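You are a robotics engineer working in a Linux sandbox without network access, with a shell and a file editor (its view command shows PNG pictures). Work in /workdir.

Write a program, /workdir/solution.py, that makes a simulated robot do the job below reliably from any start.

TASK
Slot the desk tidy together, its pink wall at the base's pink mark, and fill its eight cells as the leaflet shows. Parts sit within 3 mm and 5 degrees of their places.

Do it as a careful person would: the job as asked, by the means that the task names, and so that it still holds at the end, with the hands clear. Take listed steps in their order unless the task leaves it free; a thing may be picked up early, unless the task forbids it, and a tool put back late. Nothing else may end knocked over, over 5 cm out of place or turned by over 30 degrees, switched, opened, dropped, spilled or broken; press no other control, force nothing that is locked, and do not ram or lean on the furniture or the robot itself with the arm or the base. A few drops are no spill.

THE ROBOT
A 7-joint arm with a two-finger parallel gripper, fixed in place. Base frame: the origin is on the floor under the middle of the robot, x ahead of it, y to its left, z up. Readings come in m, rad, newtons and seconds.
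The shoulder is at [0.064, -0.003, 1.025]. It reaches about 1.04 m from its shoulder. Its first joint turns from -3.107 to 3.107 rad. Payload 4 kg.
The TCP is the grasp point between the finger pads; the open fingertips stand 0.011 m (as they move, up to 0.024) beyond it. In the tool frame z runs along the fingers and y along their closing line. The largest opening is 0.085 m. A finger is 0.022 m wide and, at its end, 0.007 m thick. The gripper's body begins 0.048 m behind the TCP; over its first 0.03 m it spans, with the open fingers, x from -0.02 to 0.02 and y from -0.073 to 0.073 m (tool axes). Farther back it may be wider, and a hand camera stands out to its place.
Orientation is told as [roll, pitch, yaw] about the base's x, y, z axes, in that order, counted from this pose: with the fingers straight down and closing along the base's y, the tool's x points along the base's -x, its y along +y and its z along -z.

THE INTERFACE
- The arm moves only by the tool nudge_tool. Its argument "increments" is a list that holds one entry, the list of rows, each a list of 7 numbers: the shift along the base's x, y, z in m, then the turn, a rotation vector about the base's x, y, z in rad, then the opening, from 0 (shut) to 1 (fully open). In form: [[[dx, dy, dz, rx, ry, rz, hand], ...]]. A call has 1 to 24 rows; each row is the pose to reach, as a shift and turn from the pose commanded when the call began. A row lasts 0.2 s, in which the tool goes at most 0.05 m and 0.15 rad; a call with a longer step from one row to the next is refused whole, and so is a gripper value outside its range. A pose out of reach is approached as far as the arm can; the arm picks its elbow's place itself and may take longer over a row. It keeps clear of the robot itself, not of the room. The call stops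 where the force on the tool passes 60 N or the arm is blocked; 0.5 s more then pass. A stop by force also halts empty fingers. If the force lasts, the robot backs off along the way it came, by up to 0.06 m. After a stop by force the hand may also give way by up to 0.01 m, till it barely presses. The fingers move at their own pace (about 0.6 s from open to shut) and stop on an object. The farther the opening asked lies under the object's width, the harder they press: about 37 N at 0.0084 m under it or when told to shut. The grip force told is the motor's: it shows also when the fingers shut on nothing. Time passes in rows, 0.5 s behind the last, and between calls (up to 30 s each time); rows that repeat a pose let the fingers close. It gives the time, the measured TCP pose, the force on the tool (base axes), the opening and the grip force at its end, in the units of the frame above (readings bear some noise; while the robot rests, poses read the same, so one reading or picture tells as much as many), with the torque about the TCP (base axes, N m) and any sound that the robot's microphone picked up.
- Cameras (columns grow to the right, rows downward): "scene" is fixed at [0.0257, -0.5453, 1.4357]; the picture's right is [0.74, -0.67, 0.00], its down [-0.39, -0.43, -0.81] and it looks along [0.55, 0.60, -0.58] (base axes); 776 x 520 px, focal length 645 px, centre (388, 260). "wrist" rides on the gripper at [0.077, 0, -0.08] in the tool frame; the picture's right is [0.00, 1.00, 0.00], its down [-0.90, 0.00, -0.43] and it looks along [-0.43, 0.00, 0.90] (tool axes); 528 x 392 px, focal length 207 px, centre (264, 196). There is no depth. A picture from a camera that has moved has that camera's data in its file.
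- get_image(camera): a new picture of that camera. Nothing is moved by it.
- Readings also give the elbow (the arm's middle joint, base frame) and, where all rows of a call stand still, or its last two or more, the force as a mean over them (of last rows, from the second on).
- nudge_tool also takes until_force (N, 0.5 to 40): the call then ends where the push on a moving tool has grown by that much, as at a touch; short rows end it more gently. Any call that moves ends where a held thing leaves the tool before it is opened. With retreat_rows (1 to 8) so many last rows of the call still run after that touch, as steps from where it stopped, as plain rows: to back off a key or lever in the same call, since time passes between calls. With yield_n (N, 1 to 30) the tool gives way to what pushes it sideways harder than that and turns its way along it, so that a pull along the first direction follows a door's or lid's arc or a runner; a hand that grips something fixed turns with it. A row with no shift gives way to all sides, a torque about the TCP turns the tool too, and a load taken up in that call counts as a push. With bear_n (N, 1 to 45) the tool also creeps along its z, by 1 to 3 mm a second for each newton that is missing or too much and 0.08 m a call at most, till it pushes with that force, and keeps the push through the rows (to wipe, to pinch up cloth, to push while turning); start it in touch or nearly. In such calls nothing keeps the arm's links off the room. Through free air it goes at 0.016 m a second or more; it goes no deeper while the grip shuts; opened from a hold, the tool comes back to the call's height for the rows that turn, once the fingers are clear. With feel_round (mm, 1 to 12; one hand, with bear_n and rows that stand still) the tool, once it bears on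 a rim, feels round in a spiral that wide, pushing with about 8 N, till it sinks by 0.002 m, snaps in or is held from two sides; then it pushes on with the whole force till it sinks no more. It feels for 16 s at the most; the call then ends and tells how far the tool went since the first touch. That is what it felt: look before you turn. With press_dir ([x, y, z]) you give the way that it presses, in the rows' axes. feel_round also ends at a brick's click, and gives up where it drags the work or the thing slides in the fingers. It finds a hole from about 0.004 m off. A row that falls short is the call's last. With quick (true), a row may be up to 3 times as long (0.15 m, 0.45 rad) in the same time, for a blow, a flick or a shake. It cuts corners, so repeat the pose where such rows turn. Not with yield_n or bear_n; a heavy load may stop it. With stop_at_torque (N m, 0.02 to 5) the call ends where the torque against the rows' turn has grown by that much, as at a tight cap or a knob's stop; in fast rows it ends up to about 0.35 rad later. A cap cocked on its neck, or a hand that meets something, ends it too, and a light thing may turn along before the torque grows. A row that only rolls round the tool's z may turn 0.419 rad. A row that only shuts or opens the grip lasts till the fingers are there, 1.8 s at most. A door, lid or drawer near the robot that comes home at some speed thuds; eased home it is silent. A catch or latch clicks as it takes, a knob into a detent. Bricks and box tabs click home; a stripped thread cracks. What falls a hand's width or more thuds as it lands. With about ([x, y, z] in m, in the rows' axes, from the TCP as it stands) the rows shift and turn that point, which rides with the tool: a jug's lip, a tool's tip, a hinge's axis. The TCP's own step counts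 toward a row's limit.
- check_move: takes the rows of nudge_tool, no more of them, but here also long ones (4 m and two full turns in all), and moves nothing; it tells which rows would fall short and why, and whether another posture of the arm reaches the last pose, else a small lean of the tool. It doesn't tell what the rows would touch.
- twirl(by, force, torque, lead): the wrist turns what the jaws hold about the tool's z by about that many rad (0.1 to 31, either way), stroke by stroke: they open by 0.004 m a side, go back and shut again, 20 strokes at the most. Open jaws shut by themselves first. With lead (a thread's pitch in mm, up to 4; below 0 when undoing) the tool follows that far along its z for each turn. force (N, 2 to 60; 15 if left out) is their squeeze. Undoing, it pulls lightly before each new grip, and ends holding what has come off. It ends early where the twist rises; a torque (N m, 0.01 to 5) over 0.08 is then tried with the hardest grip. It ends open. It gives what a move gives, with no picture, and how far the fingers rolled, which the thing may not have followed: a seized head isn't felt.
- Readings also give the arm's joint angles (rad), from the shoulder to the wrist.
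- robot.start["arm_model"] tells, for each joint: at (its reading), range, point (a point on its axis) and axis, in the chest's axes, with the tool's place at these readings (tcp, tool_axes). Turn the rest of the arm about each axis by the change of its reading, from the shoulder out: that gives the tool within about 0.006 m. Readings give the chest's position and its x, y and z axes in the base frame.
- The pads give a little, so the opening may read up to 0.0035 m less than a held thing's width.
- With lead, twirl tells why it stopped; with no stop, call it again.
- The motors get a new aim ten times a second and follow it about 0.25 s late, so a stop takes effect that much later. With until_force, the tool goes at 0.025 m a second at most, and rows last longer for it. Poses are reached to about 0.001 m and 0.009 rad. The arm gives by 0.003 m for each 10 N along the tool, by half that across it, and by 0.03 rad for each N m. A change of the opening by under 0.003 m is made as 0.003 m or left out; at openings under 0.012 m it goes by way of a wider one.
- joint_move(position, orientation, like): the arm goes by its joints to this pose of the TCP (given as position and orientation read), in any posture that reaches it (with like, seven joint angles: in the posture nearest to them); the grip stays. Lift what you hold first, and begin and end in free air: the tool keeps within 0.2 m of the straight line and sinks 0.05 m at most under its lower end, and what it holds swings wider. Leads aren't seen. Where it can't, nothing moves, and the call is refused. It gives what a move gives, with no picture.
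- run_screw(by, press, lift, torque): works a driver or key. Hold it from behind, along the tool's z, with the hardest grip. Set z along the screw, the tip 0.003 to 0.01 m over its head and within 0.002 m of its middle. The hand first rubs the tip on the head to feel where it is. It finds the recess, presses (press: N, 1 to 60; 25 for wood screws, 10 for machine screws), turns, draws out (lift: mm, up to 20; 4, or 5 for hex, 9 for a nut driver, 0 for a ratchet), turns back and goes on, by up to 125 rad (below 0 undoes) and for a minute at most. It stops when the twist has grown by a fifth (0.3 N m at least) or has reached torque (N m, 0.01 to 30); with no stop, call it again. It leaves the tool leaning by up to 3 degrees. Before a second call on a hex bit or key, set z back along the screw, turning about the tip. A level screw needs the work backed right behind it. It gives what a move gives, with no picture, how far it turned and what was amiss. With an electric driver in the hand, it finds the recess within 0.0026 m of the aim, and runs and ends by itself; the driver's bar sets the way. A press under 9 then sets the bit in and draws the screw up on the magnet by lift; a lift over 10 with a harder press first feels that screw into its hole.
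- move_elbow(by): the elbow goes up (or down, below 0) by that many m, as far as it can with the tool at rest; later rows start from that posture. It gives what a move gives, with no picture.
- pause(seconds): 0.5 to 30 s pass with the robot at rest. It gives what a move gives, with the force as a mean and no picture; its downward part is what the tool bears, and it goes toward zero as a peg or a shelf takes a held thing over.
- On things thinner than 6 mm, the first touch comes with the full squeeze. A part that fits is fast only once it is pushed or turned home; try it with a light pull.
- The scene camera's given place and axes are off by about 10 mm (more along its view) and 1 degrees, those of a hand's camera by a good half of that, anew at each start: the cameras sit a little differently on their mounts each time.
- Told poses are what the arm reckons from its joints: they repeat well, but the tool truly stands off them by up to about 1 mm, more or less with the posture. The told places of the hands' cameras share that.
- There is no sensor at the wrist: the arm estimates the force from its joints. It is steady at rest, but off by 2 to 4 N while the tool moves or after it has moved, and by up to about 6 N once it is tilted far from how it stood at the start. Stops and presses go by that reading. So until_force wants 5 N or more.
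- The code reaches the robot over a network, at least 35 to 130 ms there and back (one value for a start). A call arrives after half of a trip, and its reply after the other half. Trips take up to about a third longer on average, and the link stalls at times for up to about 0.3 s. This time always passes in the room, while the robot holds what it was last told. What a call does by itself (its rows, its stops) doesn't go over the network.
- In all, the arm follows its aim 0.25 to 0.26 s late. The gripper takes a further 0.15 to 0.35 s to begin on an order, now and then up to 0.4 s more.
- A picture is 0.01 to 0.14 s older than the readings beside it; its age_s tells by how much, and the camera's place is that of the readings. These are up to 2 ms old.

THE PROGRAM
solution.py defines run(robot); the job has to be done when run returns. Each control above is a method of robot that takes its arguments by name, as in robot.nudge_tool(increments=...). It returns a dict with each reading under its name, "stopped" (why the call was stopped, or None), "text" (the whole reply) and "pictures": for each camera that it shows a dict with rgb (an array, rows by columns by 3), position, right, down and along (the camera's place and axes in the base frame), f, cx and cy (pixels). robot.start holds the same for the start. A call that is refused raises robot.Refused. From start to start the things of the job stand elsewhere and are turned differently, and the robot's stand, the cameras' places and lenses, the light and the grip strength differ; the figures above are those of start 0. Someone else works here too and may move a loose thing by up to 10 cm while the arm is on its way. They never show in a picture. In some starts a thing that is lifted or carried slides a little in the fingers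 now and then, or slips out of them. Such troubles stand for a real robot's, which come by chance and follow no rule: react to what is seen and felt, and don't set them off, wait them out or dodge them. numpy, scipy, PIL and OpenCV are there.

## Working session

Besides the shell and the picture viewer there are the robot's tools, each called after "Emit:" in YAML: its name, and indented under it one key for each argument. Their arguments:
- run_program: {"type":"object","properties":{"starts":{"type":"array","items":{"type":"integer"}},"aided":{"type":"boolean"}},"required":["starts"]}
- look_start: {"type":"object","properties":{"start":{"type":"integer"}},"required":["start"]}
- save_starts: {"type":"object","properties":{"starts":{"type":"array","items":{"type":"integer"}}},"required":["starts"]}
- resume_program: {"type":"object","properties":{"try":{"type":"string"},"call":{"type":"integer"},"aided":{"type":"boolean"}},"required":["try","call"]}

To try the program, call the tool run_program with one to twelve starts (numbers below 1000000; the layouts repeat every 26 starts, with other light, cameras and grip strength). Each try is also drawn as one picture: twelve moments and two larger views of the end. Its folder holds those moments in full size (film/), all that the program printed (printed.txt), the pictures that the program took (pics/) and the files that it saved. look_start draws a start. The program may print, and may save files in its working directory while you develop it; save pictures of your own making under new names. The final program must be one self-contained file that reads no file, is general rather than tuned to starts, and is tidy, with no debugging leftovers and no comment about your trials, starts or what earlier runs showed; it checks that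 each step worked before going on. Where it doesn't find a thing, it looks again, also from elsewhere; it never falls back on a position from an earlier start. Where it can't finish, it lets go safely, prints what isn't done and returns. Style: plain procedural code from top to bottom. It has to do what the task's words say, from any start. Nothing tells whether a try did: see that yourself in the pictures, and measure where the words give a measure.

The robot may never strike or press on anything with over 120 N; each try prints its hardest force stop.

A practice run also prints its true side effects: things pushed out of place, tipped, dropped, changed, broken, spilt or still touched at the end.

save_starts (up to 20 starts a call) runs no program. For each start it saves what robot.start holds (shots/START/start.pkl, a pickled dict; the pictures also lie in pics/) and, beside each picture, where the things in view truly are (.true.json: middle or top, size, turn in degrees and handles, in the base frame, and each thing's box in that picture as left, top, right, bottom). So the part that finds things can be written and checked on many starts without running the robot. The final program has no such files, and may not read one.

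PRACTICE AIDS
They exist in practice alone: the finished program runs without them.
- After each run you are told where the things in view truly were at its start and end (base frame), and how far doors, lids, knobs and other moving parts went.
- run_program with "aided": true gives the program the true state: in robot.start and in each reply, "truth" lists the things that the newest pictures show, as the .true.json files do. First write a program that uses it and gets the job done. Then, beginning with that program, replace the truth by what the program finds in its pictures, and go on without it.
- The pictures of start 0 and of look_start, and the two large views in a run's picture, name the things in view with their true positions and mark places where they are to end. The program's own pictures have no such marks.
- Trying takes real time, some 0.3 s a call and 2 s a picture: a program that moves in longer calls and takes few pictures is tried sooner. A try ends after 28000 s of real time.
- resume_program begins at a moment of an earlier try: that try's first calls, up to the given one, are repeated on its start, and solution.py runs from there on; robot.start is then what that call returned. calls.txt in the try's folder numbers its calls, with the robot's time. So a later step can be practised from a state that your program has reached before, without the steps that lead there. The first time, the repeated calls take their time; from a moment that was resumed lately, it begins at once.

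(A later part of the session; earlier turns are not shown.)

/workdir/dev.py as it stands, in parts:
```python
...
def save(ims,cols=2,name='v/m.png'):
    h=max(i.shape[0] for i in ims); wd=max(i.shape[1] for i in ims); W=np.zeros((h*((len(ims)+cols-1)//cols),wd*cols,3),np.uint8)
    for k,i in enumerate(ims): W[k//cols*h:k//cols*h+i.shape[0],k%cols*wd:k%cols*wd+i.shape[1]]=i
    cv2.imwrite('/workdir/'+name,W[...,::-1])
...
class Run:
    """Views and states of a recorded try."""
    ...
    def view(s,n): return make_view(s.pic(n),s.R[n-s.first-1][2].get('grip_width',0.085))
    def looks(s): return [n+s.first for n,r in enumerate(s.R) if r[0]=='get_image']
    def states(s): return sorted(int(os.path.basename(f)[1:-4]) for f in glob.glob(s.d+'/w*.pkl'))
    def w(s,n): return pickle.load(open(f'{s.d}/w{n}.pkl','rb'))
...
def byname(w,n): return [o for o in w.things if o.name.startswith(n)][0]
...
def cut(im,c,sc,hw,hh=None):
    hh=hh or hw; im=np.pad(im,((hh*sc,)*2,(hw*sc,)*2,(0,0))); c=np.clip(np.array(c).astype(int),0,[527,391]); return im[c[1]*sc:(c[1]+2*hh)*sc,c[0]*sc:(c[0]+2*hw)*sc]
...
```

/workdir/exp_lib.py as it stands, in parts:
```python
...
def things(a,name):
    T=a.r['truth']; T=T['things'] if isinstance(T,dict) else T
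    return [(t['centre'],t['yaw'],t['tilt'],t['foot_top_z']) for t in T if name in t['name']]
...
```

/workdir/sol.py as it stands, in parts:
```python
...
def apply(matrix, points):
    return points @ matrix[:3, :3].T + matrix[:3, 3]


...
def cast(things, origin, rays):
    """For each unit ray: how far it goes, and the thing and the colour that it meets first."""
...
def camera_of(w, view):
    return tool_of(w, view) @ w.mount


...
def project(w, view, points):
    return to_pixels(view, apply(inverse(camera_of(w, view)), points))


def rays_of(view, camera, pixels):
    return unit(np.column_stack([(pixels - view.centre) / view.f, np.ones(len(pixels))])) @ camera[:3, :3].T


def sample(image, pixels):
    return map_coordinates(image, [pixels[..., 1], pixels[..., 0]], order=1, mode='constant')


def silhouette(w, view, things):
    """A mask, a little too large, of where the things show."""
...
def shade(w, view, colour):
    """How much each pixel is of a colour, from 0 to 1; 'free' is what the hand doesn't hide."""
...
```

Emit:
run_program:
  starts: [0,2]
  aided: true

```text
start 0: the program ran to its end; ended at 841 s after 451 calls; force stops 0; side effects: none; picture: runs/021_start0/film.png
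truly, at the start (base frame, m): long pink wall middle [0.66, 0.445, 0.77], turned -90.0 degrees; long yellow wall middle [0.71, 0.445, 0.776], turned -90.0 degrees; long teal wall middle [0.76, 0.445, 0.782], turned -90.0 degrees; white cross wall middle [0.71, -0.025, 0.779], turned -90.0 degrees; white cross wall middle [0.71, -0.075, 0.779], turned -90.0 degrees; white cross wall middle [0.71, -0.125, 0.779], turned -90.0 degrees; white cross wall middle [0.71, -0.175, 0.779], turned -90.0 degrees; white cross wall middle [0.71, -0.225, 0.779], turned -90.0 degrees; green glue bottle middle [0.502, -0.096, 0.803], turned -174.0 degrees; orange crayon box middle [0.612, 0.441, 0.796], turned -40.0 degrees; purple glitter tube middle [0.48, 0.489, 0.796], turned 120.0 degrees; blue chalk box middle [0.572, -0.343, 0.758], turned 86.0 degrees; red poster paint pot middle [0.508, -0.186, 0.782], turned 123.0 degrees; black clip box middle [0.614, -0.134, 0.782], turned -11.0 degrees; yellow poster paint pot middle [0.413, 0.331, 0.758], turned -85.0 degrees; teal glue stick middle [0.616, 0.368, 0.787], turned 123.0 degrees
truly, at the end (base frame, m): long pink wall middle [0.584, 0.16, 0.776], turned -90.0 degrees; long yellow wall middle [0.632, 0.16, 0.782], turned -90.0 degrees; long teal wall middle [0.68, 0.161, 0.788], turned -90.0 degrees; white cross wall middle [0.632, 0.16, 0.794], turned -90.0 degrees; white cross wall middle [0.632, 0.256, 0.794], turned -90.0 degrees; white cross wall middle [0.633, 0.064, 0.794], turned -90.0 degrees; white cross wall middle [0.632, 0.208, 0.794], turned -90.0 degrees; white cross wall middle [0.632, 0.113, 0.794], turned -90.0 degrees; green glue bottle middle [0.655, 0.232, 0.818], turned -152.0 degrees; orange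 crayon box middle [0.655, 0.185, 0.811], turned 0.0 degrees; purple glitter tube middle [0.656, 0.137, 0.811], turned 121.0 degrees; blue chalk box middle [0.514, -0.347, 0.758], turned 178.0 degrees; red poster paint pot middle [0.508, -0.186, 0.782], turned 123.0 degrees; black clip box middle [0.614, -0.134, 0.782], turned -11.0 degrees; yellow poster paint pot middle [0.413, 0.331, 0.758], turned -85.0 degrees; teal glue stick middle [0.616, 0.368, 0.787], turned 123.0 degrees
Setback: the blue box is not where it was.
Setback: the black box is not where it was.
Setback: the black box is not where it was.
Setback: the black box is not where it was.
Setback: the black box is not where it was.
Setback: the black box is not where it was.
Setback: the black box is not where it was.
Setback: the black box is not where it was.
Not in place: blue box, black box, red pot, yellow pot, teal stick.

start 2: the program ran to its end; ended at 661 s after 399 calls; force stops 0; side effects: none; picture: runs/021_start2/film.png
truly, at the start (base frame, m): long pink wall middle [0.61, 0.395, 0.77], turned -90.0 degrees; long yellow wall middle [0.66, 0.395, 0.776], turned -90.0 degrees; long teal wall middle [0.71, 0.395, 0.782], turned -90.0 degrees; white cross wall middle [0.66, -0.075, 0.779], turned -90.0 degrees; white cross wall middle [0.66, -0.125, 0.779], turned -90.0 degrees; white cross wall middle [0.66, -0.175, 0.779], turned -90.0 degrees; white cross wall middle [0.66, -0.225, 0.779], turned -90.0 degrees; white cross wall middle [0.66, -0.275, 0.779], turned -90.0 degrees; green glue bottle middle [0.428, -0.165, 0.803], turned -175.0 degrees; orange crayon box middle [0.527, 0.353, 0.796], turned 46.0 degrees; purple glitter tube middle [0.507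, 0.459, 0.796], turned -159.0 degrees; blue chalk box middle [0.484, -0.28, 0.793], turned -112.0 degrees; red poster paint pot middle [0.402, -0.023, 0.776], turned 19.0 degrees; black clip box middle [0.561, -0.095, 0.782], turned 12.0 degrees; yellow poster paint pot middle [0.569, 0.45, 0.782], turned 146.0 degrees; teal glue stick middle [0.475, 0.258, 0.787], turned -38.0 degrees
truly, at the end (base frame, m): long pink wall middle [0.532, 0.112, 0.776], turned -90.0 degrees; long yellow wall middle [0.58, 0.112, 0.782], turned -90.0 degrees; long teal wall middle [0.628, 0.112, 0.788], turned -90.0 degrees; white cross wall middle [0.58, 0.112, 0.794], turned -90.0 degrees; white cross wall middle [0.58, 0.208, 0.794], turned -90.0 degrees; white cross wall middle [0.58, 0.016, 0.794], turned -90.0 degrees; white cross wall middle [0.58, 0.16, 0.794], turned -90.0 degrees; white cross wall middle [0.66, -0.275, 0.779], turned -90.0 degrees; green glue bottle middle [0.428, -0.165, 0.803], turned -175.0 degrees; orange crayon box middle [0.527, 0.353, 0.796], turned 46.0 degrees; purple glitter tube middle [0.507, 0.459, 0.796], turned -159.0 degrees; blue chalk box middle [0.486, -0.26, 0.793], turned -150.0 degrees; red poster paint pot middle [0.402, -0.023, 0.776], turned 19.0 degrees; black clip box middle [0.561, -0.095, 0.782], turned 12.0 degrees; yellow poster paint pot middle [0.569, 0.45, 0.782], turned 146.0 degrees; teal glue stick middle [0.475, 0.258, 0.787], turned -38.0 degrees
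Setback: the black box is not where it was.
Setback: the black box is not where it was.
Not in place: cross wall 5, green bottle, orange box, purple tube, blue box, black box, red pot, yellow pot, teal stick.
```

```bash
cd /workdir; sed 's/  */ /g' runs/021_start2/log.txt | cut -c1-170 | head -230
```

```text
 25 calibrate 12 0.82 [584.5 111. 761.3] 0.11
 25 search pink wall [0.49, 0.47, 0.19, 0.1]
 25 search yellow wall [0.59, 0.59, 0.25, 0.22]
 25 search teal wall [0.59, 0.59, 0.59, 0.19]
 25 search cross wall 1 [0.53, 0.5, 0.5, 0.5, 0.49, 0.49, 0.49, 0.48]
 25 hunt cross wall 5 [0.44, 0.32, 0.3, 0.28]
 25 search green bottle [0.35, 0.03, 0.03, 0.03, 0.03, 0.02, 0.02, 0.01]
 25 hunt green bottle [0.4, 0.4, 0.4, 0.39]
 25 search orange box [0.61, 0.59, 0.12, 0.05, 0.04, 0.04, 0.03, 0.03]
 25 search purple tube [0.5, 0.04, 0.04, 0.04, 0.03, 0.03, 0.03, 0.02]
 25 search blue box [0.54, 0.21, 0.1, 0.08, 0.05, 0.04, 0.04, 0.04]
 25 search black box [0.46, 0.09, 0.06, 0.04, 0.03, 0.03, 0.03, 0.03]
 25 search red pot [0.26, 0.06, 0.06, 0.04, 0.04, 0.04, 0.03, 0.02]
 25 hunt red pot [0.33, 0.31, 0.31, 0.31]
 25 search yellow pot [0.4, 0.05, 0.05, 0.04, 0.03, 0.03, 0.03, 0.02]
 25 search teal stick [0.44, 0.04, 0.04, 0.02, 0.02, 0.02, 0.02, 0.01]
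 25 located pink wall [609.1 396.4 771. ] err[-0.9 1.4 1. ] tilt 0.1/0 yaw 90.1/-90.0
 25 located yellow wall [659.1 396.7 777. ] err[-0.9 1.7 1. ] tilt 0.1/0 yaw 90.1/-90.0
 25 located teal wall [709.2 396.4 782.8] err[-0.8 1.4 0.8] tilt 0.2/0 yaw 89.9/-90.0
 25 located cross wall 1 [659.7 -73.5 780.7] err[-0.3 1.5 1.7] tilt 0.0/0 yaw 0.1/-90.0
 25 located cross wall 2 [ 660.2 -123.6 781.2] err[0.2 1.4 2.2] tilt 0.0/0 yaw 0.1/-90.0
 25 located cross wall 3 [ 660. -173.5 780.2] err[-0. 1.5 1.2] tilt 0.0/0 yaw 0.0/-90.0
 25 located cross wall 4 [ 660.1 -223.3 781. ] err[0.1 1.7 2. ] tilt 0.0/0 yaw 0.1/-90.0
 25 located cross wall 5 [ 660.4 -273.3 796.3] err[ 0.4 1.7 17.3] tilt 0.3/0 yaw -179.2/-90.0
 25 located green bottle [ 427.5 -163.8 801.8] err[-0.5 1.2 -1.2] tilt 0.0/0 yaw 1.3/-175.0
 25 located orange box [526. 354. 795.9] err[-1. 1. -0.1] tilt 0.0/0 yaw 46.4/46.0
 25 located purple tube [506. 459.5 795.6] err[-1. 0.5 -0.4] tilt 0.0/0 yaw -0.2/-159.0
 25 located blue box [ 484. -279.3 791.2] err[-0. 0.7 -1.8] tilt 0.0/0 yaw 67.4/-112.0
 25 located black box [560.8 -93.6 780.8] err[-0.2 1.4 -1.2] tilt 0.0/0 yaw 11.9/12.0
 25 located red pot [400. -22.9 774.2] err[-2. 0.1 -1.8] tilt 3.4/0 yaw -114.2/19.0
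 25 located yellow pot [568.2 450.8 781.6] err[-0.8 0.8 -0.4] tilt 0.0/0 yaw -1.7/146.0
 25 located teal stick [474.2 259. 785.5] err[-0.8 1. -1.5] tilt 0.0/0 yaw -1.7/-38.0
 25 == ADVANCE pink wall t 43.5 cpu 30
 25 pick pink wall at [609.1 396.4 755.5] grip [ 0. 0. 45.5] lean 0 spin 90 open 0.026 seat
 28 loose pink wall 0.75 [-0.6 0.1 0.3 0.1 0. -0. ] err[-0.9 0.8 1.2] tilt 0.0/0 yaw 90.1/-90.0
 30 loose pink wall 0.74 [ 0.1 0.1 0.4 -0. -0.2 0. ] err[-1. 0.9 1.6] tilt 0.2/0 yaw 90.1/-90.0
 31 drive True touch 9 miss [ 0.1 0. -0. ] [ 0.2 -0.3 0.1] F [-0.2 -1.3 -0.1] w 0.0256
 32 grip True 0.006 43.9
 34 held 0.39 [-0.3 0. -0.3 0. -0. 0. ] err[-0. 0.9 0.6] tilt 15.7/16 yaw 90.5/-90.0
 34 tidy 0.75 [-0.3 -0.2 0. 0. ]
 35 drive True touch 9 miss [ 0.1 -0.1 -0.4] [ 0.1 -0. 0. ] F [-0.8 0.6 0.3] w 0.006
 36 held 0.39 [-0.2 -0. -0.3 -0. 0.2 0. ] err[-0.4 0.3 0.9] tilt 15.9/16 yaw 90.1/-90.0
 36 tidy 0.73 [ 0.1 -0.2 -0. -0.1]
 37 drive True touch 9 miss [ 0. 0.1 -0.3] [ 0.1 -0.2 -0.1] F [0.5 0.4 0.3] w 0.006
 38 held 0.39 [ 0. -0. -0. 0. -0. 0.] err[-0.5 0.8 0.3] tilt 15.9/16 yaw 90.1/-90.0
 38 tidy 0.65 [ 0.4 0.1 -0. 0.4]
 39 drive True touch 9 miss [ 0.9 -1.2 0.5] [ 0.1 0.2 -0. ] F [-0.7 0.7 -0.4] w 0.006
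 40 drive True touch 9 miss [-0.9 0.8 -0.5] [ 0.1 -0.2 -0.2] F [ 0.1 0.6 -0.8] w 0.006
 41 drive True touch 18 miss [0.6 0.5 0.8] [-0.5 -0.2 0.4] F [ 3.7 -0.5 2.1] w 0.006
 42 drive True touch 18 miss [-0.9 1.2 -0.5] [-0. -0.2 0.1] F [-1.3 -0.1 -0.2] w 0.006
 43 drive True touch 18 miss [-1.7 1.1 1.8] [-0.2 0. 0.3] F [-3.6 -0.6 4.3] w 0.006
 43 insert 0.3
 49 tidy 0.66 [-2.2 0.7 -0. -0.2]
 49 inspect pink wall 0.8
 49 misfit pink wall 0.19 [ 0.5 -0. 0.4 0. -0. -0. ] err[-0.6 0.8 1.2] tilt 0.0/0 yaw 90.1/-90.0
 49 == ADVANCE yellow wall t 109.3 cpu 32
 49 pick yellow wall at [659.1 396.7 755.5] grip [ 0. 0. 56.8] lean 15 spin 90 open 0.026 seat
 52 loose yellow wall 0.73 [-1.2 -0.2 0. -0.1 -0.1 0. ] err[-0.7 0.5 1. ] tilt 0.0/0 yaw 90.1/-90.0
 54 loose yellow wall 0.76 [-0. 0.2 0.2 0. -0. -0. ] err[-1. 0.5 1.2] tilt 0.0/0 yaw 90.1/-90.0
 55 drive True touch 9 miss [-0. 0.4 -0.8] [ 0.1 -0.2 0.1] F [1. 0.3 0. ] w 0.0264
 56 grip True 0.006 43.4
 58 held 0.35 [-0.3 -0. 0.7 -0. -0.3 -0. ] err[-0.9 0.7 0.3] tilt 15.8/16 yaw 90.3/-90.0
 58 tidy 0.68 [-0. 0.5 -0. 0.1]
 59 drive True touch 9 miss [-0. 0.1 -0.3] [0.2 0.1 0.1] F [ 0.4 1. -1.4] w 0.006
 60 held 0.36 [-0. -0. 0. -0. 0. -0.] err[-0.2 -0.2 1.1] tilt 15.8/16 yaw 90.3/-90.0
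 60 tidy 0.66 [ 0.1 -0.6 -0. 0. ]
 61 drive True touch 9 miss [-0. 0.4 0. ] [0.2 0.1 0.1] F [ 0.3 0.6 -0.9] w 0.006
 62 held 0.35 [-0. -0. -0. 0. -0. -0.] err[-0.1 -0.1 0.4] tilt 15.8/16 yaw 90.3/-90.0
 62 tidy 0.57 [ 0.2 0.5 -0. -0. ]
 63 drive True touch 9 miss [ 0.1 -0.2 -0.2] [-0.4 0.2 -0. ] F [-0.3 0.6 -1.7] w 0.006
 64 drive True touch 18 miss [ 1.6 -0.8 0.6] [-0.5 0.1 -0. ] F [ 2.8 -0.4 -0.1] w 0.006
 65 drive True touch 18 miss [-0.9 -0.2 -0.1] [-0.2 -0.2 -0.1] F [ 0.3 -0.1 -0.6] w 0.006
 66 drive True touch 18 miss [-0.7 -0.2 1.8] [0.2 0.1 0.1] F [-2.1 -0.1 5.1] w 0.006
 66 insert 0.3
 72 tidy 0.84 [-1.5 0.3 0. -0.1]
 72 inspect yellow wall 0.85
 72 misfit yellow wall 0.08 [0.1 0. 0.3 0.3 0. 0. ] err[-0.9 1.1 1.1] tilt 0.3/0 yaw 90.1/-90.0
 72 == ADVANCE teal wall t 146.8 cpu 33
 72 pick teal wall at [709.3 396.4 755.3] grip [ 0. 0. 60.] lean 30 spin 90 open 0.026 seat
 75 loose teal wall 0.76 [-0.6 0.3 0.1 0.3 -0.1 0.2] err[-1.1 0.8 0.8] tilt 0.0/0 yaw 90.1/-90.0
 77 loose teal wall 0.8 [-0.1 -0.1 -0.1 0. -0. -0. ] err[-1. 0.7 0.7] tilt 0.1/0 yaw 90.1/-90.0
 78 drive True touch 9 miss [-0.3 0.2 -0.6] [-0.1 -0.2 -0.1] F [-0.3 0.1 -1.3] w 0.0256
 79 grip True 0.006 43.6
 81 held 0.41 [-0.5 0. 0.3 0. -0.5 -0. ] err[-0.3 0.3 1.5] tilt 15.8/16 yaw 90.4/-90.0
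 81 tidy 0.71 [-0.2 0.1 -0. 0. ]
 82 drive True touch 9 miss [ 0.1 0.2 -0.1] [-0.1 -0. 0.3] F [ 1.1 1.5 -1.5] w 0.006
 83 held 0.4 [-0. -0. -0.7 0. 0.2 0. ] err[0. 0.6 0.4] tilt 15.9/16 yaw 89.9/-90.0
 83 tidy 0.69 [ 0.5 0.1 -0. 0. ]
 84 drive True touch 9 miss [ 0. 0.5 -0.8] [ 0.1 -0.2 -0.1] F [ 1.4 1.2 -1.7] w 0.006
 85 held 0.4 [-0.3 -0. 0.3 -0. -0. -0. ] err[-0.9 -0.5 0.9] tilt 15.9/16 yaw 90.4/-90.0
 85 tidy 0.79 [-0.3 -0.2 0. -0. ]
 86 drive True touch 9 miss [-0.5 -0.3 0.3] [ 0.1 -0.1 -0.1] F [ 1.2 0.9 -1.4] w 0.006
 87 drive True touch 18 miss [ 1.7 -0.8 0.6] [-0.5 -0.1 -0. ] F [ 2.8 0.7 -0.3] w 0.006
 88 drive True touch 18 miss [ 0.1 -0.9 0.1] [-0.2 -0.1 0.1] F [ 1.6 -0.8 -1.3] w 0.006
 89 drive True touch 18 miss [-0.6 -0.8 1.9] [ 0.1 0.2 -0. ] F [-2.2 -1.7 2.3] w 0.006
 89 insert 0.4
 95 tidy 0.85 [-1.2 0.4 0. 0. ]
 95 inspect teal wall 0.83
 95 misfit teal wall 0.19 [-0.1 0.4 0.7 0.3 0.2 0.1] err[-0.5 0.5 1.5] tilt 0.4/0 yaw 90.4/-90.0
 95 == ADVANCE cross wall 1 t 185.2 cpu 34
 95 pick cross wall 1 at [659.7 -73.5 747.2] grip [21. 0. 56.2] lean 0 spin 0 open 0.026 seat
 98 loose cross wall 1 0.84 [-0.1 -0.3 0.1 0. -0. -0. ] err[-0.5 1.2 1.9] tilt 0.0/0 yaw 0.1/-90.0
 100 loose cross wall 1 0.83 [ 0. -0.1 0.4 -0. -0. -0. ] err[-0.5 1.1 2.2] tilt 0.0/0 yaw 0.1/-90.0
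 101 drive True touch 9 miss [-0.2 0.3 -0.1] [ 0. -0.2 0.1] F [-1. 1.2 0.4] w 0.0264
 102 grip True 0.006 42.9
 104 held 0.76 [ 1. 0. -0.1 0. -0.3 -0. ] err[-0.2 0.2 1.8] tilt 0.2/0 yaw 0.5/-90.0
 104 tidy 0.85 [-0. 0. -0. -0.]
 105 drive True touch 9 miss [-0.2 0. -0.4] [-0.1 0.1 -0.2] F [ 0. -0.4 0.2] w 0.006
 106 held 0.55 [ 0. -0. -0. -0. -0. 0.] err[-0.4 0.6 1.5] tilt 0.2/0 yaw 0.4/-90.0
 106 tidy 0.91 [-0.1 0.2 -0. 0. ]
 107 drive True touch 9 miss [ 0.6 0. -0.1] [-0.1 0.1 -0.2] F [-1.6 -0.5 0.3] w 0.006
 108 held 0.55 [ 0. -0. 0. 0. -0. -0.] err[-0.7 0.8 1.7] tilt 0.2/0 yaw 0.5/-90.0
 108 tidy 0.89 [0.1 0.1 0. 0.1]
 109 drive True touch 9 miss [-0.3 -0.5 -0.5] [-0.1 0.1 -0.1] F [-0.6 -0.8 -0.2] w 0.006
 110 drive True touch 10 miss [0. 0.1 0.5] [ 0.3 -0.3 -0. ] F [-1.6 -0.8 1.4] w 0.006
 112 drive True touch 10 miss [ 0.3 -0.6 3.5] [ 0.1 -0. 0.1] F [-3.2 -1. 3.5] w 0.006
 112 insert 1.5
 118 tidy 0.83 [-0.3 -0. 0. -0.1]
 118 inspect cross wall 1 0.37
 118 misfit cross wall 1 0.2 [ 0.3 0. 0.8 -0.2 -0.1 -0.1] err[-0.2 0.8 1.6] tilt 0.2/0 yaw 0.1/-90.0
 118 == ADVANCE cross wall 2 t 219.5 cpu 35
 118 pick cross wall 2 at [ 660.2 -123.6 747.7] grip [21. 0. 56.2] lean 0 spin 0 open 0.026 seat
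 121 loose cross wall 2 0.84 [-0.6 -0.1 0. -0. 0. -0. ] err[-0.4 1.2 2.2] tilt 0.0/0 yaw 0.1/-90.0
 123 loose cross wall 2 0.85 [ 0.3 0.2 0.2 0. -0. -0. ] err[-0.2 1.4 2.4] tilt 0.1/0 yaw 0.1/-90.0
 124 drive True touch 9 miss [-0.1 0.5 -0.1] [-0.2 -0.1 0.1] F [0.2 0.4 0.1] w 0.0264
 125 grip True 0.006 43.4
 127 held 0.68 [ 0.3 -0. -0.7 0. -0. 0. ] err[-0.5 0. 1.8] tilt 0.1/0 yaw 0.1/-90.0
 127 tidy 0.82 [ 0.2 -0.5 0. -0. ]
 128 drive True touch 9 miss [-0.3 0.1 -0.4] [-0.1 -0.1 0.1] F [-1. -0.7 1.3] w 0.006
 129 held 0.55 [-0.3 0. -0.7 0. -0. -0. ] err[-0.4 0.4 0.9] tilt 0.1/0 yaw 0.1/-90.0
 129 tidy 0.83 [-0.2 -0. 0. -0.1]
 130 drive True touch 9 miss [-0. 0.3 0.5] [-0.1 -0. 0.1] F [-1.2 0.1 1.2] w 0.006
 131 held 0.58 [-0. -0. 0. -0. -0. 0.] err[-1.1 0.6 0.3] tilt 0.1/0 yaw 0.1/-90.0
 131 tidy 0.85 [-0.2 0.2 0. -0. ]
 132 drive True touch 9 miss [0.3 0. 0.3] [-0.1 -0. 0.1] F [-1.1 0.2 0.7] w 0.006
 133 drive True touch 10 miss [-0.3 -0.3 -0. ] [-0.1 -0. 0.1] F [-0.8 -0.5 1.4] w 0.006
 135 drive True touch 10 miss [-0.2 -0.6 2.5] [-0.1 -0. 0.1] F [-0.8 0.4 5.2] w 0.006
 135 insert 0.5
 141 tidy 0.79 [0.3 0.5 0. 0.2]
 141 inspect cross wall 2 0.37
 141 misfit cross wall 2 0.22 [-0.2 -0.6 0.4 -0.1 -0.1 -0.3] err[-1.1 1.4 1.3] tilt 0.1/0 yaw -0.1/-90.0
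 141 == ADVANCE cross wall 3 t 256.0 cpu 37
 141 pick cross wall 3 at [ 660. -173.5 746.7] grip [21. 0. 56.2] lean 0 spin 0 open 0.026 seat
 144 loose cross wall 3 0.71 [-0.1 -0.1 0.1 0.1 -0. 0. ] err[-0.1 1.4 1.2] tilt 0.0/0 yaw 0.0/-90.0
 146 loose cross wall 3 0.87 [-0.1 -0.2 0.2 -0. -0. 0. ] err[-0.2 1.3 1.4] tilt 0.1/0 yaw 0.0/-90.0
 147 drive True touch 9 miss [-0.2 0.2 -0.3] [0.1 0.1 0.1] F [-0.1 1.4 1.1] w 0.0264
 148 grip True 0.006 42.7
 150 held 0.81 [0.3 0. 0.1 0. 0.2 0. ] err[0.4 1.1 1.1] tilt 0.1/0 yaw 0.4/-90.0
 150 tidy 0.7 [ 0.1 -0.1 -0. 0. ]
 151 drive True touch 9 miss [0.3 0.3 0.1] [ 0. -0.1 -0. ] F [-0.3 1.7 1. ] w 0.006
 152 held 0.64 [-0. -0. -0.1 -0. -0.2 0. ] err[0.1 0.7 1. ] tilt 0.2/0 yaw 0.4/-90.0
 152 tidy 0.74 [-0. -0.3 0. 0. ]
 153 drive True touch 9 miss [-0.6 0.2 -0.3] [ 0. 0.2 -0. ] F [-0.6 0.1 0.6] w 0.006
 154 held 0.52 [-0.3 -0. -0.7 0. -0. 0. ] err[-0.5 0.8 -0. ] tilt 0.2/0 yaw 0.4/-90.0
 154 tidy 0.71 [-0.3 0.4 0. -0.1]
 155 drive True touch 9 miss [-0.2 -0.1 0. ] [ 0. 0.2 -0.1] F [-0.5 -0.7 0. ] w 0.006
 156 drive True touch 10 miss [0.1 0. 0.1] [-0.1 -0.1 -0.1] F [-0.8 -0.2 0.1] w 0.006
 158 drive True touch 10 miss [-0.2 -0.6 1.9] [-0.1 0.1 -0. ] F [-0.8 0.6 3.7] w 0.006
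 158 insert -0.1
 164 tidy 0.71 [ 0.2 -0.2 0. -0.2]
 164 inspect cross wall 3 0.65
 164 misfit cross wall 3 0.16 [ 0.1 -0.2 0.6 -0.1 -0.2 0.2] err[-0.2 0.5 1.5] tilt 0.2/0 yaw 0.3/-90.0
 164 == ADVANCE cross wall 4 t 292.3 cpu 38
 164 pick cross wall 4 at [ 660. -223.3 747.5] grip [21. 0. 56.2] lean 0 spin 0 open 0.026 seat
 167 loose cross wall 4 0.85 [ 0.1 -0.5 0. 0. -0.1 0. ] err[0.1 1.2 2. ] tilt 0.0/0 yaw 0.1/-90.0
 167 LOWCOVER black box 0.44 1444
 169 loose cross wall 4 0.87 [ 0. 0.2 0.2 0. -0. -0. ] err[0.1 1.4 2.2] tilt 0.1/0 yaw 0.1/-90.0
 169 LOWCOVER black box 0.23 399
 169 SETBACK the black box is not where it was
 169 RECOVER
 171 == ADVANCE cross wall 4 t 303.8 cpu 38
 171 SURVEY black box
 181 tidy 0.71 [0. 0.1 0.1 0. ]
 181 search black box [0.44, 0.11, 0.11, 0.11, 0.06, 0.04, 0.03, 0.03]
 181 located black box [560.7 -93.8 780.8] err[-0.3 1.2 -1.2] tilt 0.0/0 yaw 11.5/12.0
 181 misfit cross wall 4 130.96 [ 79.9 -384.6 -13.8 0. -0.1 -0. ] err[0.1 1.4 2.2] tilt 0.1/0 yaw 0.1/-90.0
 181 == ADVANCE cross wall 4 t 319.9 cpu 39
 181 pick cross wall 4 at [ 660.1 -223.6 747.7] grip [21. 0. 56.2] lean 0 spin 0 open 0.026 seat
 184 loose cross wall 4 0.85 [-0.3 -0.2 0. -0. 0. -0. ] err[-0.2 1.2 2.2] tilt 0.0/0 yaw 0.1/-90.0
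 184 LOWCOVER black box 0.45 1442
 186 loose cross wall 4 0.87 [ 0.2 0.3 0.1 0. -0. -0. ] err[-0. 1.5 2.4] tilt 0.1/0 yaw 0.1/-90.0
 186 LOWCOVER black box 0.26 416
 186 SETBACK the black box is not where it was
 186 RECOVER
 188 == ADVANCE cross wall 4 t 332.8 cpu 40
 188 SURVEY black box
 198 tidy 0.64 [-0.1 0. 0.1 0. ]
 198 search black box [0.45, 0.13, 0.07, 0.07, 0.07, 0.06, 0.04, 0.04]
 198 located black box [560.7 -93.8 781.1] err[-0.3 1.2 -0.9] tilt 0.0/0 yaw 11.3/12.0
 198 misfit cross wall 4 130.95 [ 79.8 -384.6 -13.7 0. -0. -0. ] err[-0. 1.5 2.4] tilt 0.1/0 yaw 0.1/-90.0
 198 == ADVANCE cross wall 4 t 348.9 cpu 41
 198 pick cross wall 4 at [ 660. -223.5 747.9] grip [21. 0. 56.2] lean 0 spin 0 open 0.026 seat
 201 loose cross wall 4 0.71 [-0.1 -0.2 0.1 -0. 0. -0. ] err[-0.2 1.3 2.4] tilt 0.0/0 yaw 0.1/-90.0
 201 LOWCOVER black box 0.48 1510
 203 loose cross wall 4 0.74 [-0.2 -0. 0.2 -0. -0.1 0. ] err[-0.4 1.3 2.6] tilt 0.1/0 yaw 0.1/-90.0
 203 LOWCOVER black box 0.34 404
 204 drive True touch 9 miss [ 0.4 -0.2 -0.4] [ 0.2 -0.1 0.2] F [-0.9 -1.1 -0.6] w 0.026
 205 grip True 0.006 42.7
 207 held 0.77 [ 0.2 -0. -0.7 -0. -0. 0. ] err[-0.6 0.1 1.1] tilt 0.3/0 yaw 0.3/-90.0
 207 tidy 0.73 [-0.2 -0.3 -0. -0. ]
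 208 drive True touch 9 miss [ 0.6 -0.1 0. ] [-0.2 0.2 -0.2] F [-0.2 0.5 0.6] w 0.006
 209 held 0.64 [-0.2 0. -0.7 0. -0. -0. ] err[-0.7 0.5 0.5] tilt 0.3/0 yaw 0.3/-90.0
 209 tidy 0.74 [ 0.3 0. -0. 0. ]
 210 drive True touch 9 miss [-0.2 0. -0. ] [-0.2 0.2 -0.2] F [ 0.1 -0.6 0.3] w 0.006
 211 held 0.59 [-0.5 0. -0.3 0. 0. -0. ] err[-1.3 0.6 -0.1] tilt 0.3/0 yaw 0.3/-90.0
 211 tidy 0.78 [-0.2 0.1 -0. -0. ]
 212 drive True touch 9 miss [0.4 0. 0.3] [ 0.1 -0.1 0.2] F [-0.1 -0.5 1.2] w 0.006
 213 drive True touch 10 miss [-0.4 -0.1 -0.5] [ 0.1 -0.1 0.1] F [ 0.3 -0.4 0.9] w 0.006
 215 drive True touch 10 miss [-0.1 -0.2 1.5] [0.1 0.1 0.1] F [-1.9 -0.2 4.3] w 0.006
 215 insert -0.6
 221 tidy 0.74 [0.3 0.1 0. 0. ]
 221 inspect cross wall 4 0.35
 221 misfit cross wall 4 0.1 [ 0. 0.1 0.4 0.1 -0.2 -0.3] err[-0.4 0.9 1.5] tilt 0.2/0 yaw -0.2/-90.0
 221 == ADVANCE cross wall 5 t 386.9 cpu 43
 221 pick blue box at [ 484. -279.3 744.2] grip [ 0. 0. 85.2] lean 0 spin -23 open 0.056 [ 486. -258. 746.3]
 224 loose blue box 0.57 [-0.5 0.5 0.2 0. -0. 0.5] err[-0.3 1.4 -1.6] tilt 0.0/0 yaw -22.1/-112.0
 226 loose blue box 0.75 [-0. 0. -0.1 -0. -0. 0. ] err[-0.3 1.5 -1.7] tilt 0.0/0 yaw -22.1/-112.0
 227 drive True touch 9 miss [-0.2 -0.2 -0.7] [-0.1 0.1 0.1] F [-0.1 0.2 -0.2] w 0.056
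 228 grip True 0.036 44.7
 230 held 0.71 [-0.2 0.2 1. 0. -0.4 0.1] err[-0.1 1.9 -1.2] tilt 0.4/0 yaw -59.9/-150.0
 231 STOP stopped in row 13: the force on the tool changed by as much as was asked; the commanded pose now lies on the row's line, as far along as the tool got
 231 drive False touch 7 miss [-0. 0.7 6.6] [0. 0.4 0. ] F [-2.6 0.5 -0.4] w 0.036
 232 == ADVANCE cross wall 5 t 407.3 cpu 43
 232 pick blue box at [ 486. -258. 746.3] grip [ 0. 0. 85.2] lean 0 spin -60 open 0.056 [ 486. -258. 746.3]
 235 loose blue box 0.54 [ 0.2 -0. -1.1 -0. -0. 0.1] err[ 0.1 0.8 -0.7] tilt 0.0/0 yaw -59.9/-150.0
 237 loose blue box 0.74 [-0.6 0.2 -0.8 -0. -0. -0.1] err[-0. 1.4 -1.6] tilt 0.0/0 yaw -60.0/-150.0
 238 drive True touch 9 miss [ 0.2 -0. -0.6] [ 0. -0.1 0.1] F [-1. 0.5 0.1] w 0.056
 239 grip True 0.036 44.8
 241 held 0.78 [ 0.1 0. 0.3 -0. -0.1 0. ] err[-1. 1.9 -1.2] tilt 0.1/0 yaw -60.0/-150.0
 242 STOP stopped in row 13: the force on the tool changed by as much as was asked; the commanded pose now lies on the row's line, as far along as the tool got
```

```bash
cd /workdir; sed 's/  */ /g' runs/021_start0/log.txt | grep -v 'drive True' | cut -c1-170 | awk '/ADVANCE green/{f=1} f' | head -90; grep -h LOWCOVER runs/021_*/log.txt | awk '{print $3,$4}' | sort | uniq -c
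```

```text
 220 == ADVANCE green bottle t 390.2 cpu 39
 220 pick green bottle at [501.4 -95.4 744.3] grip [ 0. 0. 90.2] lean 0 spin -10 open 0.056 seat
 223 loose green bottle 0.43 [ 0.3 -0. 0.7 -0. -0. -0.8] err[-0.3 0.5 -0.5] tilt 0.0/0 yaw -10.8/-174.0
 225 loose green bottle 0.43 [ 0.4 -0.1 0.8 0. 0. -1.3] err[0. 0.3 0.3] tilt 0.0/0 yaw -12.2/-174.0
 227 grip True 0.0356 36.3
 229 held 0.54 [ 0.7 0. -0.2 -0. -0.1 -0. ] err[-0.3 -0.3 0.4] tilt 0.0/0 yaw 10.2/-152.0
 229 tidy 0.74 [-0.2 -0.1 -0. -0.1]
 231 held 0.57 [ 0.3 0. -0. -0. -0.1 -0. ] err[ 0.2 -0.4 -0.1] tilt 0.1/0 yaw 10.1/-152.0
 231 tidy 0.75 [-0. -0.1 -0. 0. ]
 233 insert -0.2
 239 tidy 0.78 [0.3 0.3 0. 0.1]
 239 inspect green bottle 0.66
 239 misfit green bottle 0.22 [ 0.3 -0.3 -0.8 -0.1 -0.8 -0.2] err[ 0.4 0.3 -0.2] tilt 0.8/0 yaw 10.1/-152.0
 239 == ADVANCE orange box t 423.6 cpu 41
 239 pick orange box at [514. 386. 746.] grip [ 0. 0. 91.2] lean 0 spin 30 open 0.056 seat
 242 loose orange box 0.64 [ 0.8 0.4 -1.1 0. 0. -0.1] err[-0.5 -0.3 -1.1] tilt 0.0/0 yaw 29.9/-60.0
 244 loose orange box 0.74 [-0.1 -0.1 -0.1 -0. -0. -0.2] err[-0.6 -0.4 -1.2] tilt 0.0/0 yaw 29.7/-60.0
 246 grip True 0.0353 36.9
 248 held 0.62 [ 0. -0. -0. -0. -0. -0.] err[-0.8 -0.6 -0.6] tilt 0.2/0 yaw 90.0/0.0
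 248 tidy 0.66 [-0.2 -0.4 0. 0. ]
 250 held 0.69 [-0. 0. 0. -0. -0. -0.] err[ 0. -0.9 -1.4] tilt 0.2/0 yaw 90.5/0.0
 250 tidy 0.69 [ 0.3 0.1 -0. -0. ]
 252 insert -0.8
 258 tidy 0.74 [-0. 0.3 -0. 0. ]
 258 inspect orange box 0.72
 258 misfit orange box 0.31 [ 0.5 0.7 -0.6 0.5 0.2 -0.2] err[-0.3 0.2 -0.6] tilt 0.5/0 yaw 90.1/0.0
 258 == ADVANCE purple tube t 457.3 cpu 42
 258 pick purple tube at [479.1 489.3 745. ] grip [ 0. 0. 91.2] lean 0 spin 49 open 0.056 seat
 261 loose purple tube 0.58 [-2. -0.4 0.1 0. 1.4 -0.2] err[-1. -0.5 -1. ] tilt 1.5/0 yaw 49.0/120.0
 263 loose purple tube 0.53 [ 1.9 0.1 -0.6 -0. -1.4 0. ] err[-0.7 0.1 -1.5] tilt 0.0/0 yaw 49.0/120.0
 265 grip True 0.0356 36.8
 267 held 0.66 [ 0.1 0.1 0.2 0. -0.1 -0. ] err[-0.2 -0.3 -1.2] tilt 0.3/1 yaw 55.5/121.0
 267 tidy 0.71 [-0.1 -0.2 -0. -0.1]
 269 held 0.62 [ 0.2 -0. 0.1 -0. -0.1 -0. ] err[-0.5 0.3 -0.4] tilt 0.4/0 yaw 55.5/121.0
 269 tidy 0.71 [ 0.1 -0.2 -0. 0.1]
 271 insert -0.8
 277 tidy 0.77 [-0.1 0.1 -0. 0. ]
 277 inspect purple tube 0.59
 277 misfit purple tube 0.35 [ 0.7 0.2 -1.2 0.4 -0.2 0.1] err[-0.2 0.2 -1.2] tilt 0.4/0 yaw 55.4/121.0
 277 == ADVANCE blue box t 488.7 cpu 43
 277 pick blue box at [ 574.2 -296.4 757.8] grip [-10.2 0. 61.1] lean 90 spin -94 open 0.056 [ 514. -109. 764.]
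 280 loose blue box 0.72 [ 1.3 0.3 -0.7 0. -0. 0. ] err[-0.6 0.4 -1.5] tilt 90.0/90 yaw -124.8/86.0
 280 LOWCOVER black box 0.36 1307
 282 loose blue box 0.0 [ 0.6 -0. -0.3 -0. -0. 0. ] err[57.4 4.6 -2.1] tilt 90.0/90 yaw -111.3/178.0
 282 SETBACK the blue box is not where it was
 282 RECOVER
 284 == ADVANCE blue box t 503.2 cpu 45
 284 SURVEY blue box
 294 tidy 0.0 [ 0. 0. -0. -0.]
 294 search blue box [0.71, 0.48, 0.28, 0.21, 0.08, 0.07, 0.04, 0.03]
 294 located blue box [ 513.9 -347. 757.9] err[-0.1 0. -0.1] tilt 90.0/90 yaw -142.4/178.0
 294 misfit blue box 152.99 [ 434.8 -143.8 -50.1 3.7 89.9 -3.7] err[-0.1 0. -0.1] tilt 90.0/90 yaw -142.4/178.0
 294 == ADVANCE blue box t 519.5 cpu 46
 294 pick blue box at [ 517.5 -300.1 757.9] grip [ 8.3 0. 52.8] lean 55 spin 86 open 0.056 [514. -62. 746.]
 297 loose blue box 0.71 [-1. -0.1 -0. -0.2 -0. 0. ] err[-0.2 0.1 -1.1] tilt 90.0/90 yaw -43.2/178.0
 297 LOWCOVER black box 0.44 2038
 299 loose blue box 0.79 [-0.2 -0.1 0.3 0. 0. -0. ] err[-0.1 -0.2 -1.3] tilt 90.0/90 yaw 79.7/178.0
 299 LOWCOVER black box 0.1 1330
 299 SETBACK the black box is not where it was
 299 RECOVER
 301 == ADVANCE blue box t 536.4 cpu 47
 301 SURVEY black box
 311 tidy 0.66 [-0.2 0.6 0. 0.1]
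 311 search black box [0.36, 0.28, 0.17, 0.08, 0.07, 0.06, 0.04, 0.04]
 311 hunt black box [0.14, 0.07, 0.06, 0.03]
 311 located black box [ 613.6 -133.5 781.2] err[-0.4 0.5 -0.8] tilt 0.0/0 yaw 79.0/-11.0
 311 misfit blue box 153.27 [-435.6 144.2 -51.4 -3.9 -89.9 -3.9] err[-0.1 -0.2 -1.3] tilt 90.0/90 yaw 79.7/178.0
 311 == ADVANCE blue box t 552.6 cpu 49
 311 pick blue box at [ 517.7 -300.4 756.6] grip [14.1 0. 56.8] lean 55 spin 85 open 0.056 [514. -62. 746.]
 314 loose blue box 0.7 [-0.6 0.2 -0.2 -0.1 -0. 0. ] err[-0.3 -0. -2. ] tilt 90.0/90 yaw -129.7/178.0
 314 LOWCOVER black box 0.4 2048
 316 loose blue box 0.76 [ 0.6 -0.4 0.2 0.2 0. -0. ] err[ 0.2 -0.3 -1.4] tilt 90.0/90 yaw 64.3/178.0
 316 LOWCOVER black box 0.09 1055
 316 SETBACK the black box is not where it was
 316 RECOVER
 318 == ADVANCE blue box t 571.2 cpu 50
 318 SURVEY black box
 328 tidy 0.6 [ 0. -0.4 0. 0. ]
 328 search black box [0.21, 0.18, 0.16, 0.09, 0.06, 0.05, 0.03, 0.03]
 328 hunt black box [0.15, 0.13, 0.05, 0.04]
 328 located black box None 
 340 tidy 0.69 [ 0.2 -0.1 0.1 -0.1]
 340 search black box [0.37, 0.07, 0.03, 0.03, 0.03, 0.02, 0.02, 0.02]
 340 hunt black box [0.13, 0.09, 0.08, 0.07]
 340 located black box [ 613.7 -133.5 781.1] err[-0.3 0.5 -0.9] tilt 0.0/0 yaw 79.4/-11.0
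 340 misfit blue box 153.11 [-435.3 143.3 -51.4 -3.7 -89.9 -3.7] err[ 0.2 -0.3 -1.4] tilt 90.0/90 yaw 64.3/178.0
 340 == ADVANCE blue box t 607.4 cpu 55
 340 pick blue box at [ 517.9 -300.4 756.6] grip [14.1 0. 56.8] lean 55 spin 86 open 0.056 [514. -62. 746.]
 343 loose blue box 0.71 [-0.6 0.7 -0.5 0.1 -0. 0. ] err[-0.3 0.3 -2. ] tilt 90.0/90 yaw -95.3/178.0
 343 LOWCOVER black box 0.45 2056
     23 black box
```

```bash
cd /workdir; cat > q10.py <<'EOF'
from dev import *
ims=[]
for d,n0,calls in (('runs/021_start0',294,(297,299,303,305,307,309)),('runs/021_start2',164,(167,169))):
    r=Run(d); w=r.w(n0); o=byname(w,'black')
    L=r.looks()
    for n in calls:
        n=min(L,key=lambda k:abs(k-n)); v=r.view(n)
        im=np.clip(shade(w,v,'rgb'),0,255).astype(np.uint8); m=(shade(w,v,'black')*255).astype(np.uint8)
        c=project(w,v,apply(o.pose,o.middle))
        a=cut(cv2.resize(im,None,fx=2,fy=2),c,2,60); b=cut(cv2.resize(np.dstack([m]*3),None,fx=2,fy=2),c,2,60)
        ims.append(np.hstack([a,b]))
        px=project(w,v,apply(o.pose,np.array([[0,0,.072],[.018,0,.05],[-.018,0,.05],[0,.018,.05],[0,-.018,.05]])))
        print(n,w.balance,[np.round([sample(shade(w,v,'hsv')[...,k],p[None])[0] for k in (1,2)],2).tolist() for p in px])
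save(ims,2)
EOF
python q10.py
```

```text
297 [1.   1.08 1.12] [[0.019999999552965164, 0.23000000417232513], [0.019999999552965164, 0.23000000417232513], [0.27000001072883606, 0.5], [0.23000000417232513, 0.3499999940395355], [0.3100000023841858, 0.11999999731779099]]
299 [1.   1.08 1.12] [[0.0, 0.0], [0.0, 0.0], [0.0, 0.0], [0.0, 0.0], [0.0, 0.0]]
305 [1.   1.08 1.12] [[0.019999999552965164, 0.25], [0.029999999329447746, 0.23999999463558197], [0.20999999344348907, 0.5899999737739563], [0.019999999552965164, 0.25], [0.03999999910593033, 0.6800000071525574]]
305 [1.   1.08 1.12] [[0.019999999552965164, 0.25], [0.029999999329447746, 0.23999999463558197], [0.20999999344348907, 0.5899999737739563], [0.019999999552965164, 0.25], [0.03999999910593033, 0.6800000071525574]]
307 [1.   1.08 1.12] [[0.029999999329447746, 0.18000000715255737], [0.3499999940395355, 0.4099999964237213], [0.05000000074505806, 0.20000000298023224], [0.03999999910593033, 0.17000000178813934], [0.029999999329447746, 0.7599999904632568]]
309 [1.   1.08 1.12] [[0.03999999910593033, 0.27000001072883606], [0.009999999776482582, 0.27000001072883606], [0.4000000059604645, 0.47999998927116394], [0.3100000023841858, 0.3400000035762787], [0.019999999552965164, 0.27000001072883606]]
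167 [1.08 1.13 1.17] [[0.05000000074505806, 0.11999999731779099], [0.14000000059604645, 0.4699999988079071], [0.30000001192092896, 0.07999999821186066], [0.18000000715255737, 0.10000000149011612], [0.17000000178813934, 0.3799999952316284]]
169 [1.08 1.13 1.17] [[0.05999999865889549, 0.07999999821186066], [0.03999999910593033, 0.10999999940395355], [0.05000000074505806, 0.05999999865889549], [0.029999999329447746, 0.10999999940395355], [0.07999999821186066, 0.05000000074505806]]
```

View /workdir/v/m.png

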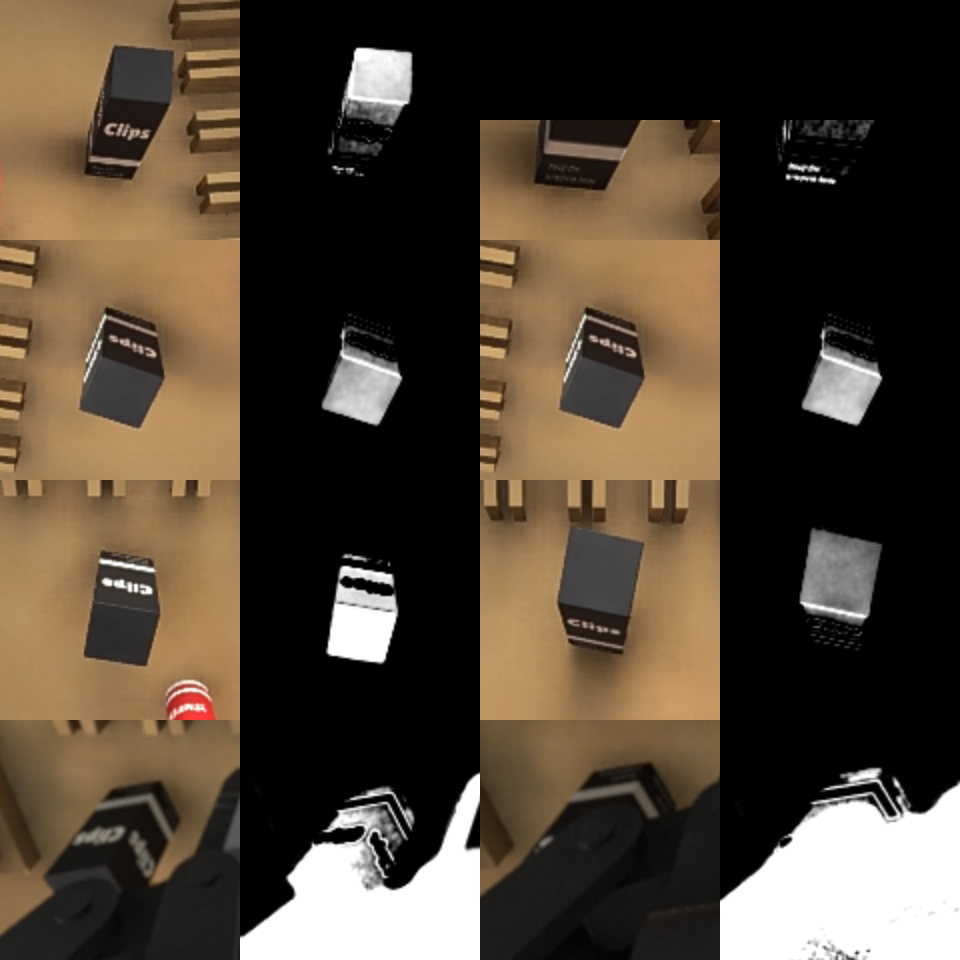

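```bash
cd /workdir; ls runs | tr '\n' ' '; cat q4.py; cat > q11.py <<'EOF'
from dev import *
import matplotlib; matplotlib.use('Agg')
EOF
python q11.py
```

```text
003_start17 004_start0 005_start20 006_start0 007_start0 008_start20 009_start20 010_start21 011_start104 011_start105 011_start108 011_start109 011_start112 011_start114 011_start116 011_start117 012_start0 013_start0 014_start3 015_start3 016_start11 016_start2 016_start20 016_start3 017_start30 017_start31 017_start32 017_start33 017_start34 017_start35 017_start36 017_start37 017_start38 017_start39 018_start3 019_start3 020_start3 021_start0 021_start2 from dev import *
def surveys():
    C=pickle.load(open('cal.pkl','rb'))
    for d in sorted(glob.glob('runs/011_*')):
        _,V,T=load(d); w,P=C[d]; w.table=0.74; w.mat=0.746; w.base=make_base(); w.base.pose=P; w.base.placed=True; w.things=[w.base]+make_parts()
        U=[V[0]]+V[6:11]; w.scenery=make_scenery(w,*find_mat(w,U)); yield d,w,U,list(T.values())
    for d in sorted(sum([glob.glob('runs/'+a+'*') for a in sys.argv[1:]],[])):
        r=Run(d); w=r.w(r.states()[0]); L=r.looks()
        for o in w.things[1:]: o.pose=None
        T=[t for x in r.R[:r.states()[0]] for t in truths(x[2].get('truth',[]))]
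        yield d,w,[r.view(n) for n in [L[0]]+L[6:12]],T
def truth_of(one,T):
    c=apply(one.pose,one.middle)
    T=[t for t in T if (('cross' in t['name']) if one.kind == 'cross' else one.colour in t['name'].split()[:2] and ('wall' in t['name']) == (one.kind == 'long'))]
    return min(T,key=lambda t:np.linalg.norm(c-t['centre'])) if T else None
if __name__=='__main__':
  old=sol.search
  for d,w,U,T in surveys():
    RES={}
    def s(w,v,one,*a): r=old(w,v,one,*a); RES[one.kind,one.colour]=list(r); return r
    sol.search=s; t0=time.time(); locate(w,U); line=[]
    for o in w.things[1:]:
        if o.pose is None: line.append(o.name+' NONE'); continue
        t=truth_of(o,T); e=np.abs(apply(o.pose,o.middle)-t['centre']).max()*1000 if t else -1
        R=RES[o.kind,o.colour]; mine=[f for f,p in R if p is o.pose][0]
        same=[q for q in w.things[1:] if (q.kind,q.colour)==(o.kind,o.colour) and q.pose is not None]
        false=max([f for f,p in R if (o.kind!='cross' or np.linalg.norm(p[:3,3]-o.pose[:3,3])<0.02) and (np.linalg.norm(apply(p,o.middle)-apply(o.pose,o.middle))>0.006 or p[:3,2]@o.pose[:3,2]<0.9 or (o.kind=='cross' and p[:3,0]@o.pose[:3,0]<0))],default=0)
        dt=abs(tilt(o.pose[:3,2])-t['tilt']) if t else 0
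        if e>2.5 or mine<0.3 or false>0.8*mine or dt>2: line.append(f"{o.name} {mine:.2f}/{false:.2f} e{e:.1f} t{tilt(o.pose[:3,2]):.0f}/{t and t['tilt']}")
    print(d[-8:],round(time.time()-t0),' | '.join(line),flush=True)Traceback (most recent call last):
  File "/workdir/q11.py", line 2, in <module>
    import matplotlib; matplotlib.use('Agg')
    ^^^^^^^^^^^^^^^^^
ModuleNotFoundError: No module named 'matplotlib'
```

```bash
cd /workdir; cat > q11.py <<'EOF'
from dev import *
def data():
  for d in sorted(glob.glob('runs/017_*')+glob.glob('runs/016_*')+glob.glob('runs/021_*')):
    r=Run(d); S=r.states(); L=r.looks()
    if not S: continue
    w=r.w(S[0]); w.robot=None; o=byname(w,'black')
    if o.pose is None: continue
    for t in w.things+w.scenery: t.is_wall=t.kind in('long','cross')
    yield d,w,o,[r.view(n) for n in L[:12:1]]
H=[np.zeros((50,50)) for _ in range(3)]
for d,w,o,V in data():
    for v in V:
        cam=camera_of(w,v); px=np.indices((196,264))[::-1].reshape(2,-1).T*2.0
        px=px[sample(shade(w,v,'free'),px)>.99]
        _,names,cols=cast([t for t in w.things[1:] if t.pose is not None]+w.scenery[:1],cam[:3,3],rays_of(v,cam,px))
        hsv=shade(w,v,'hsv')[px[:,1].astype(int),px[:,0].astype(int)]
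        near=sample(silhouette(w,v,[o]),px)>0
        for h,m in zip(H,(cols=='black',(names=='mat')&~near,(names!='mat')&(names!='')&~near)):
            h+=np.histogram2d(hsv[m,2],hsv[m,1],bins=50,range=((0,1),(0,1)))[0]
ims=[]
for h in H:
    im=cv2.applyColorMap(cv2.resize((np.log1p(h)/np.log1p(h.max())*255).astype(np.uint8),None,fx=8,fy=8,interpolation=0),cv2.COLORMAP_JET)[...,::-1].copy()
    im[::40]=255; im[:,::40]=255; ims.append(im)
save(ims,3)
EOF
python q11.py
```

```text
(no output)
```

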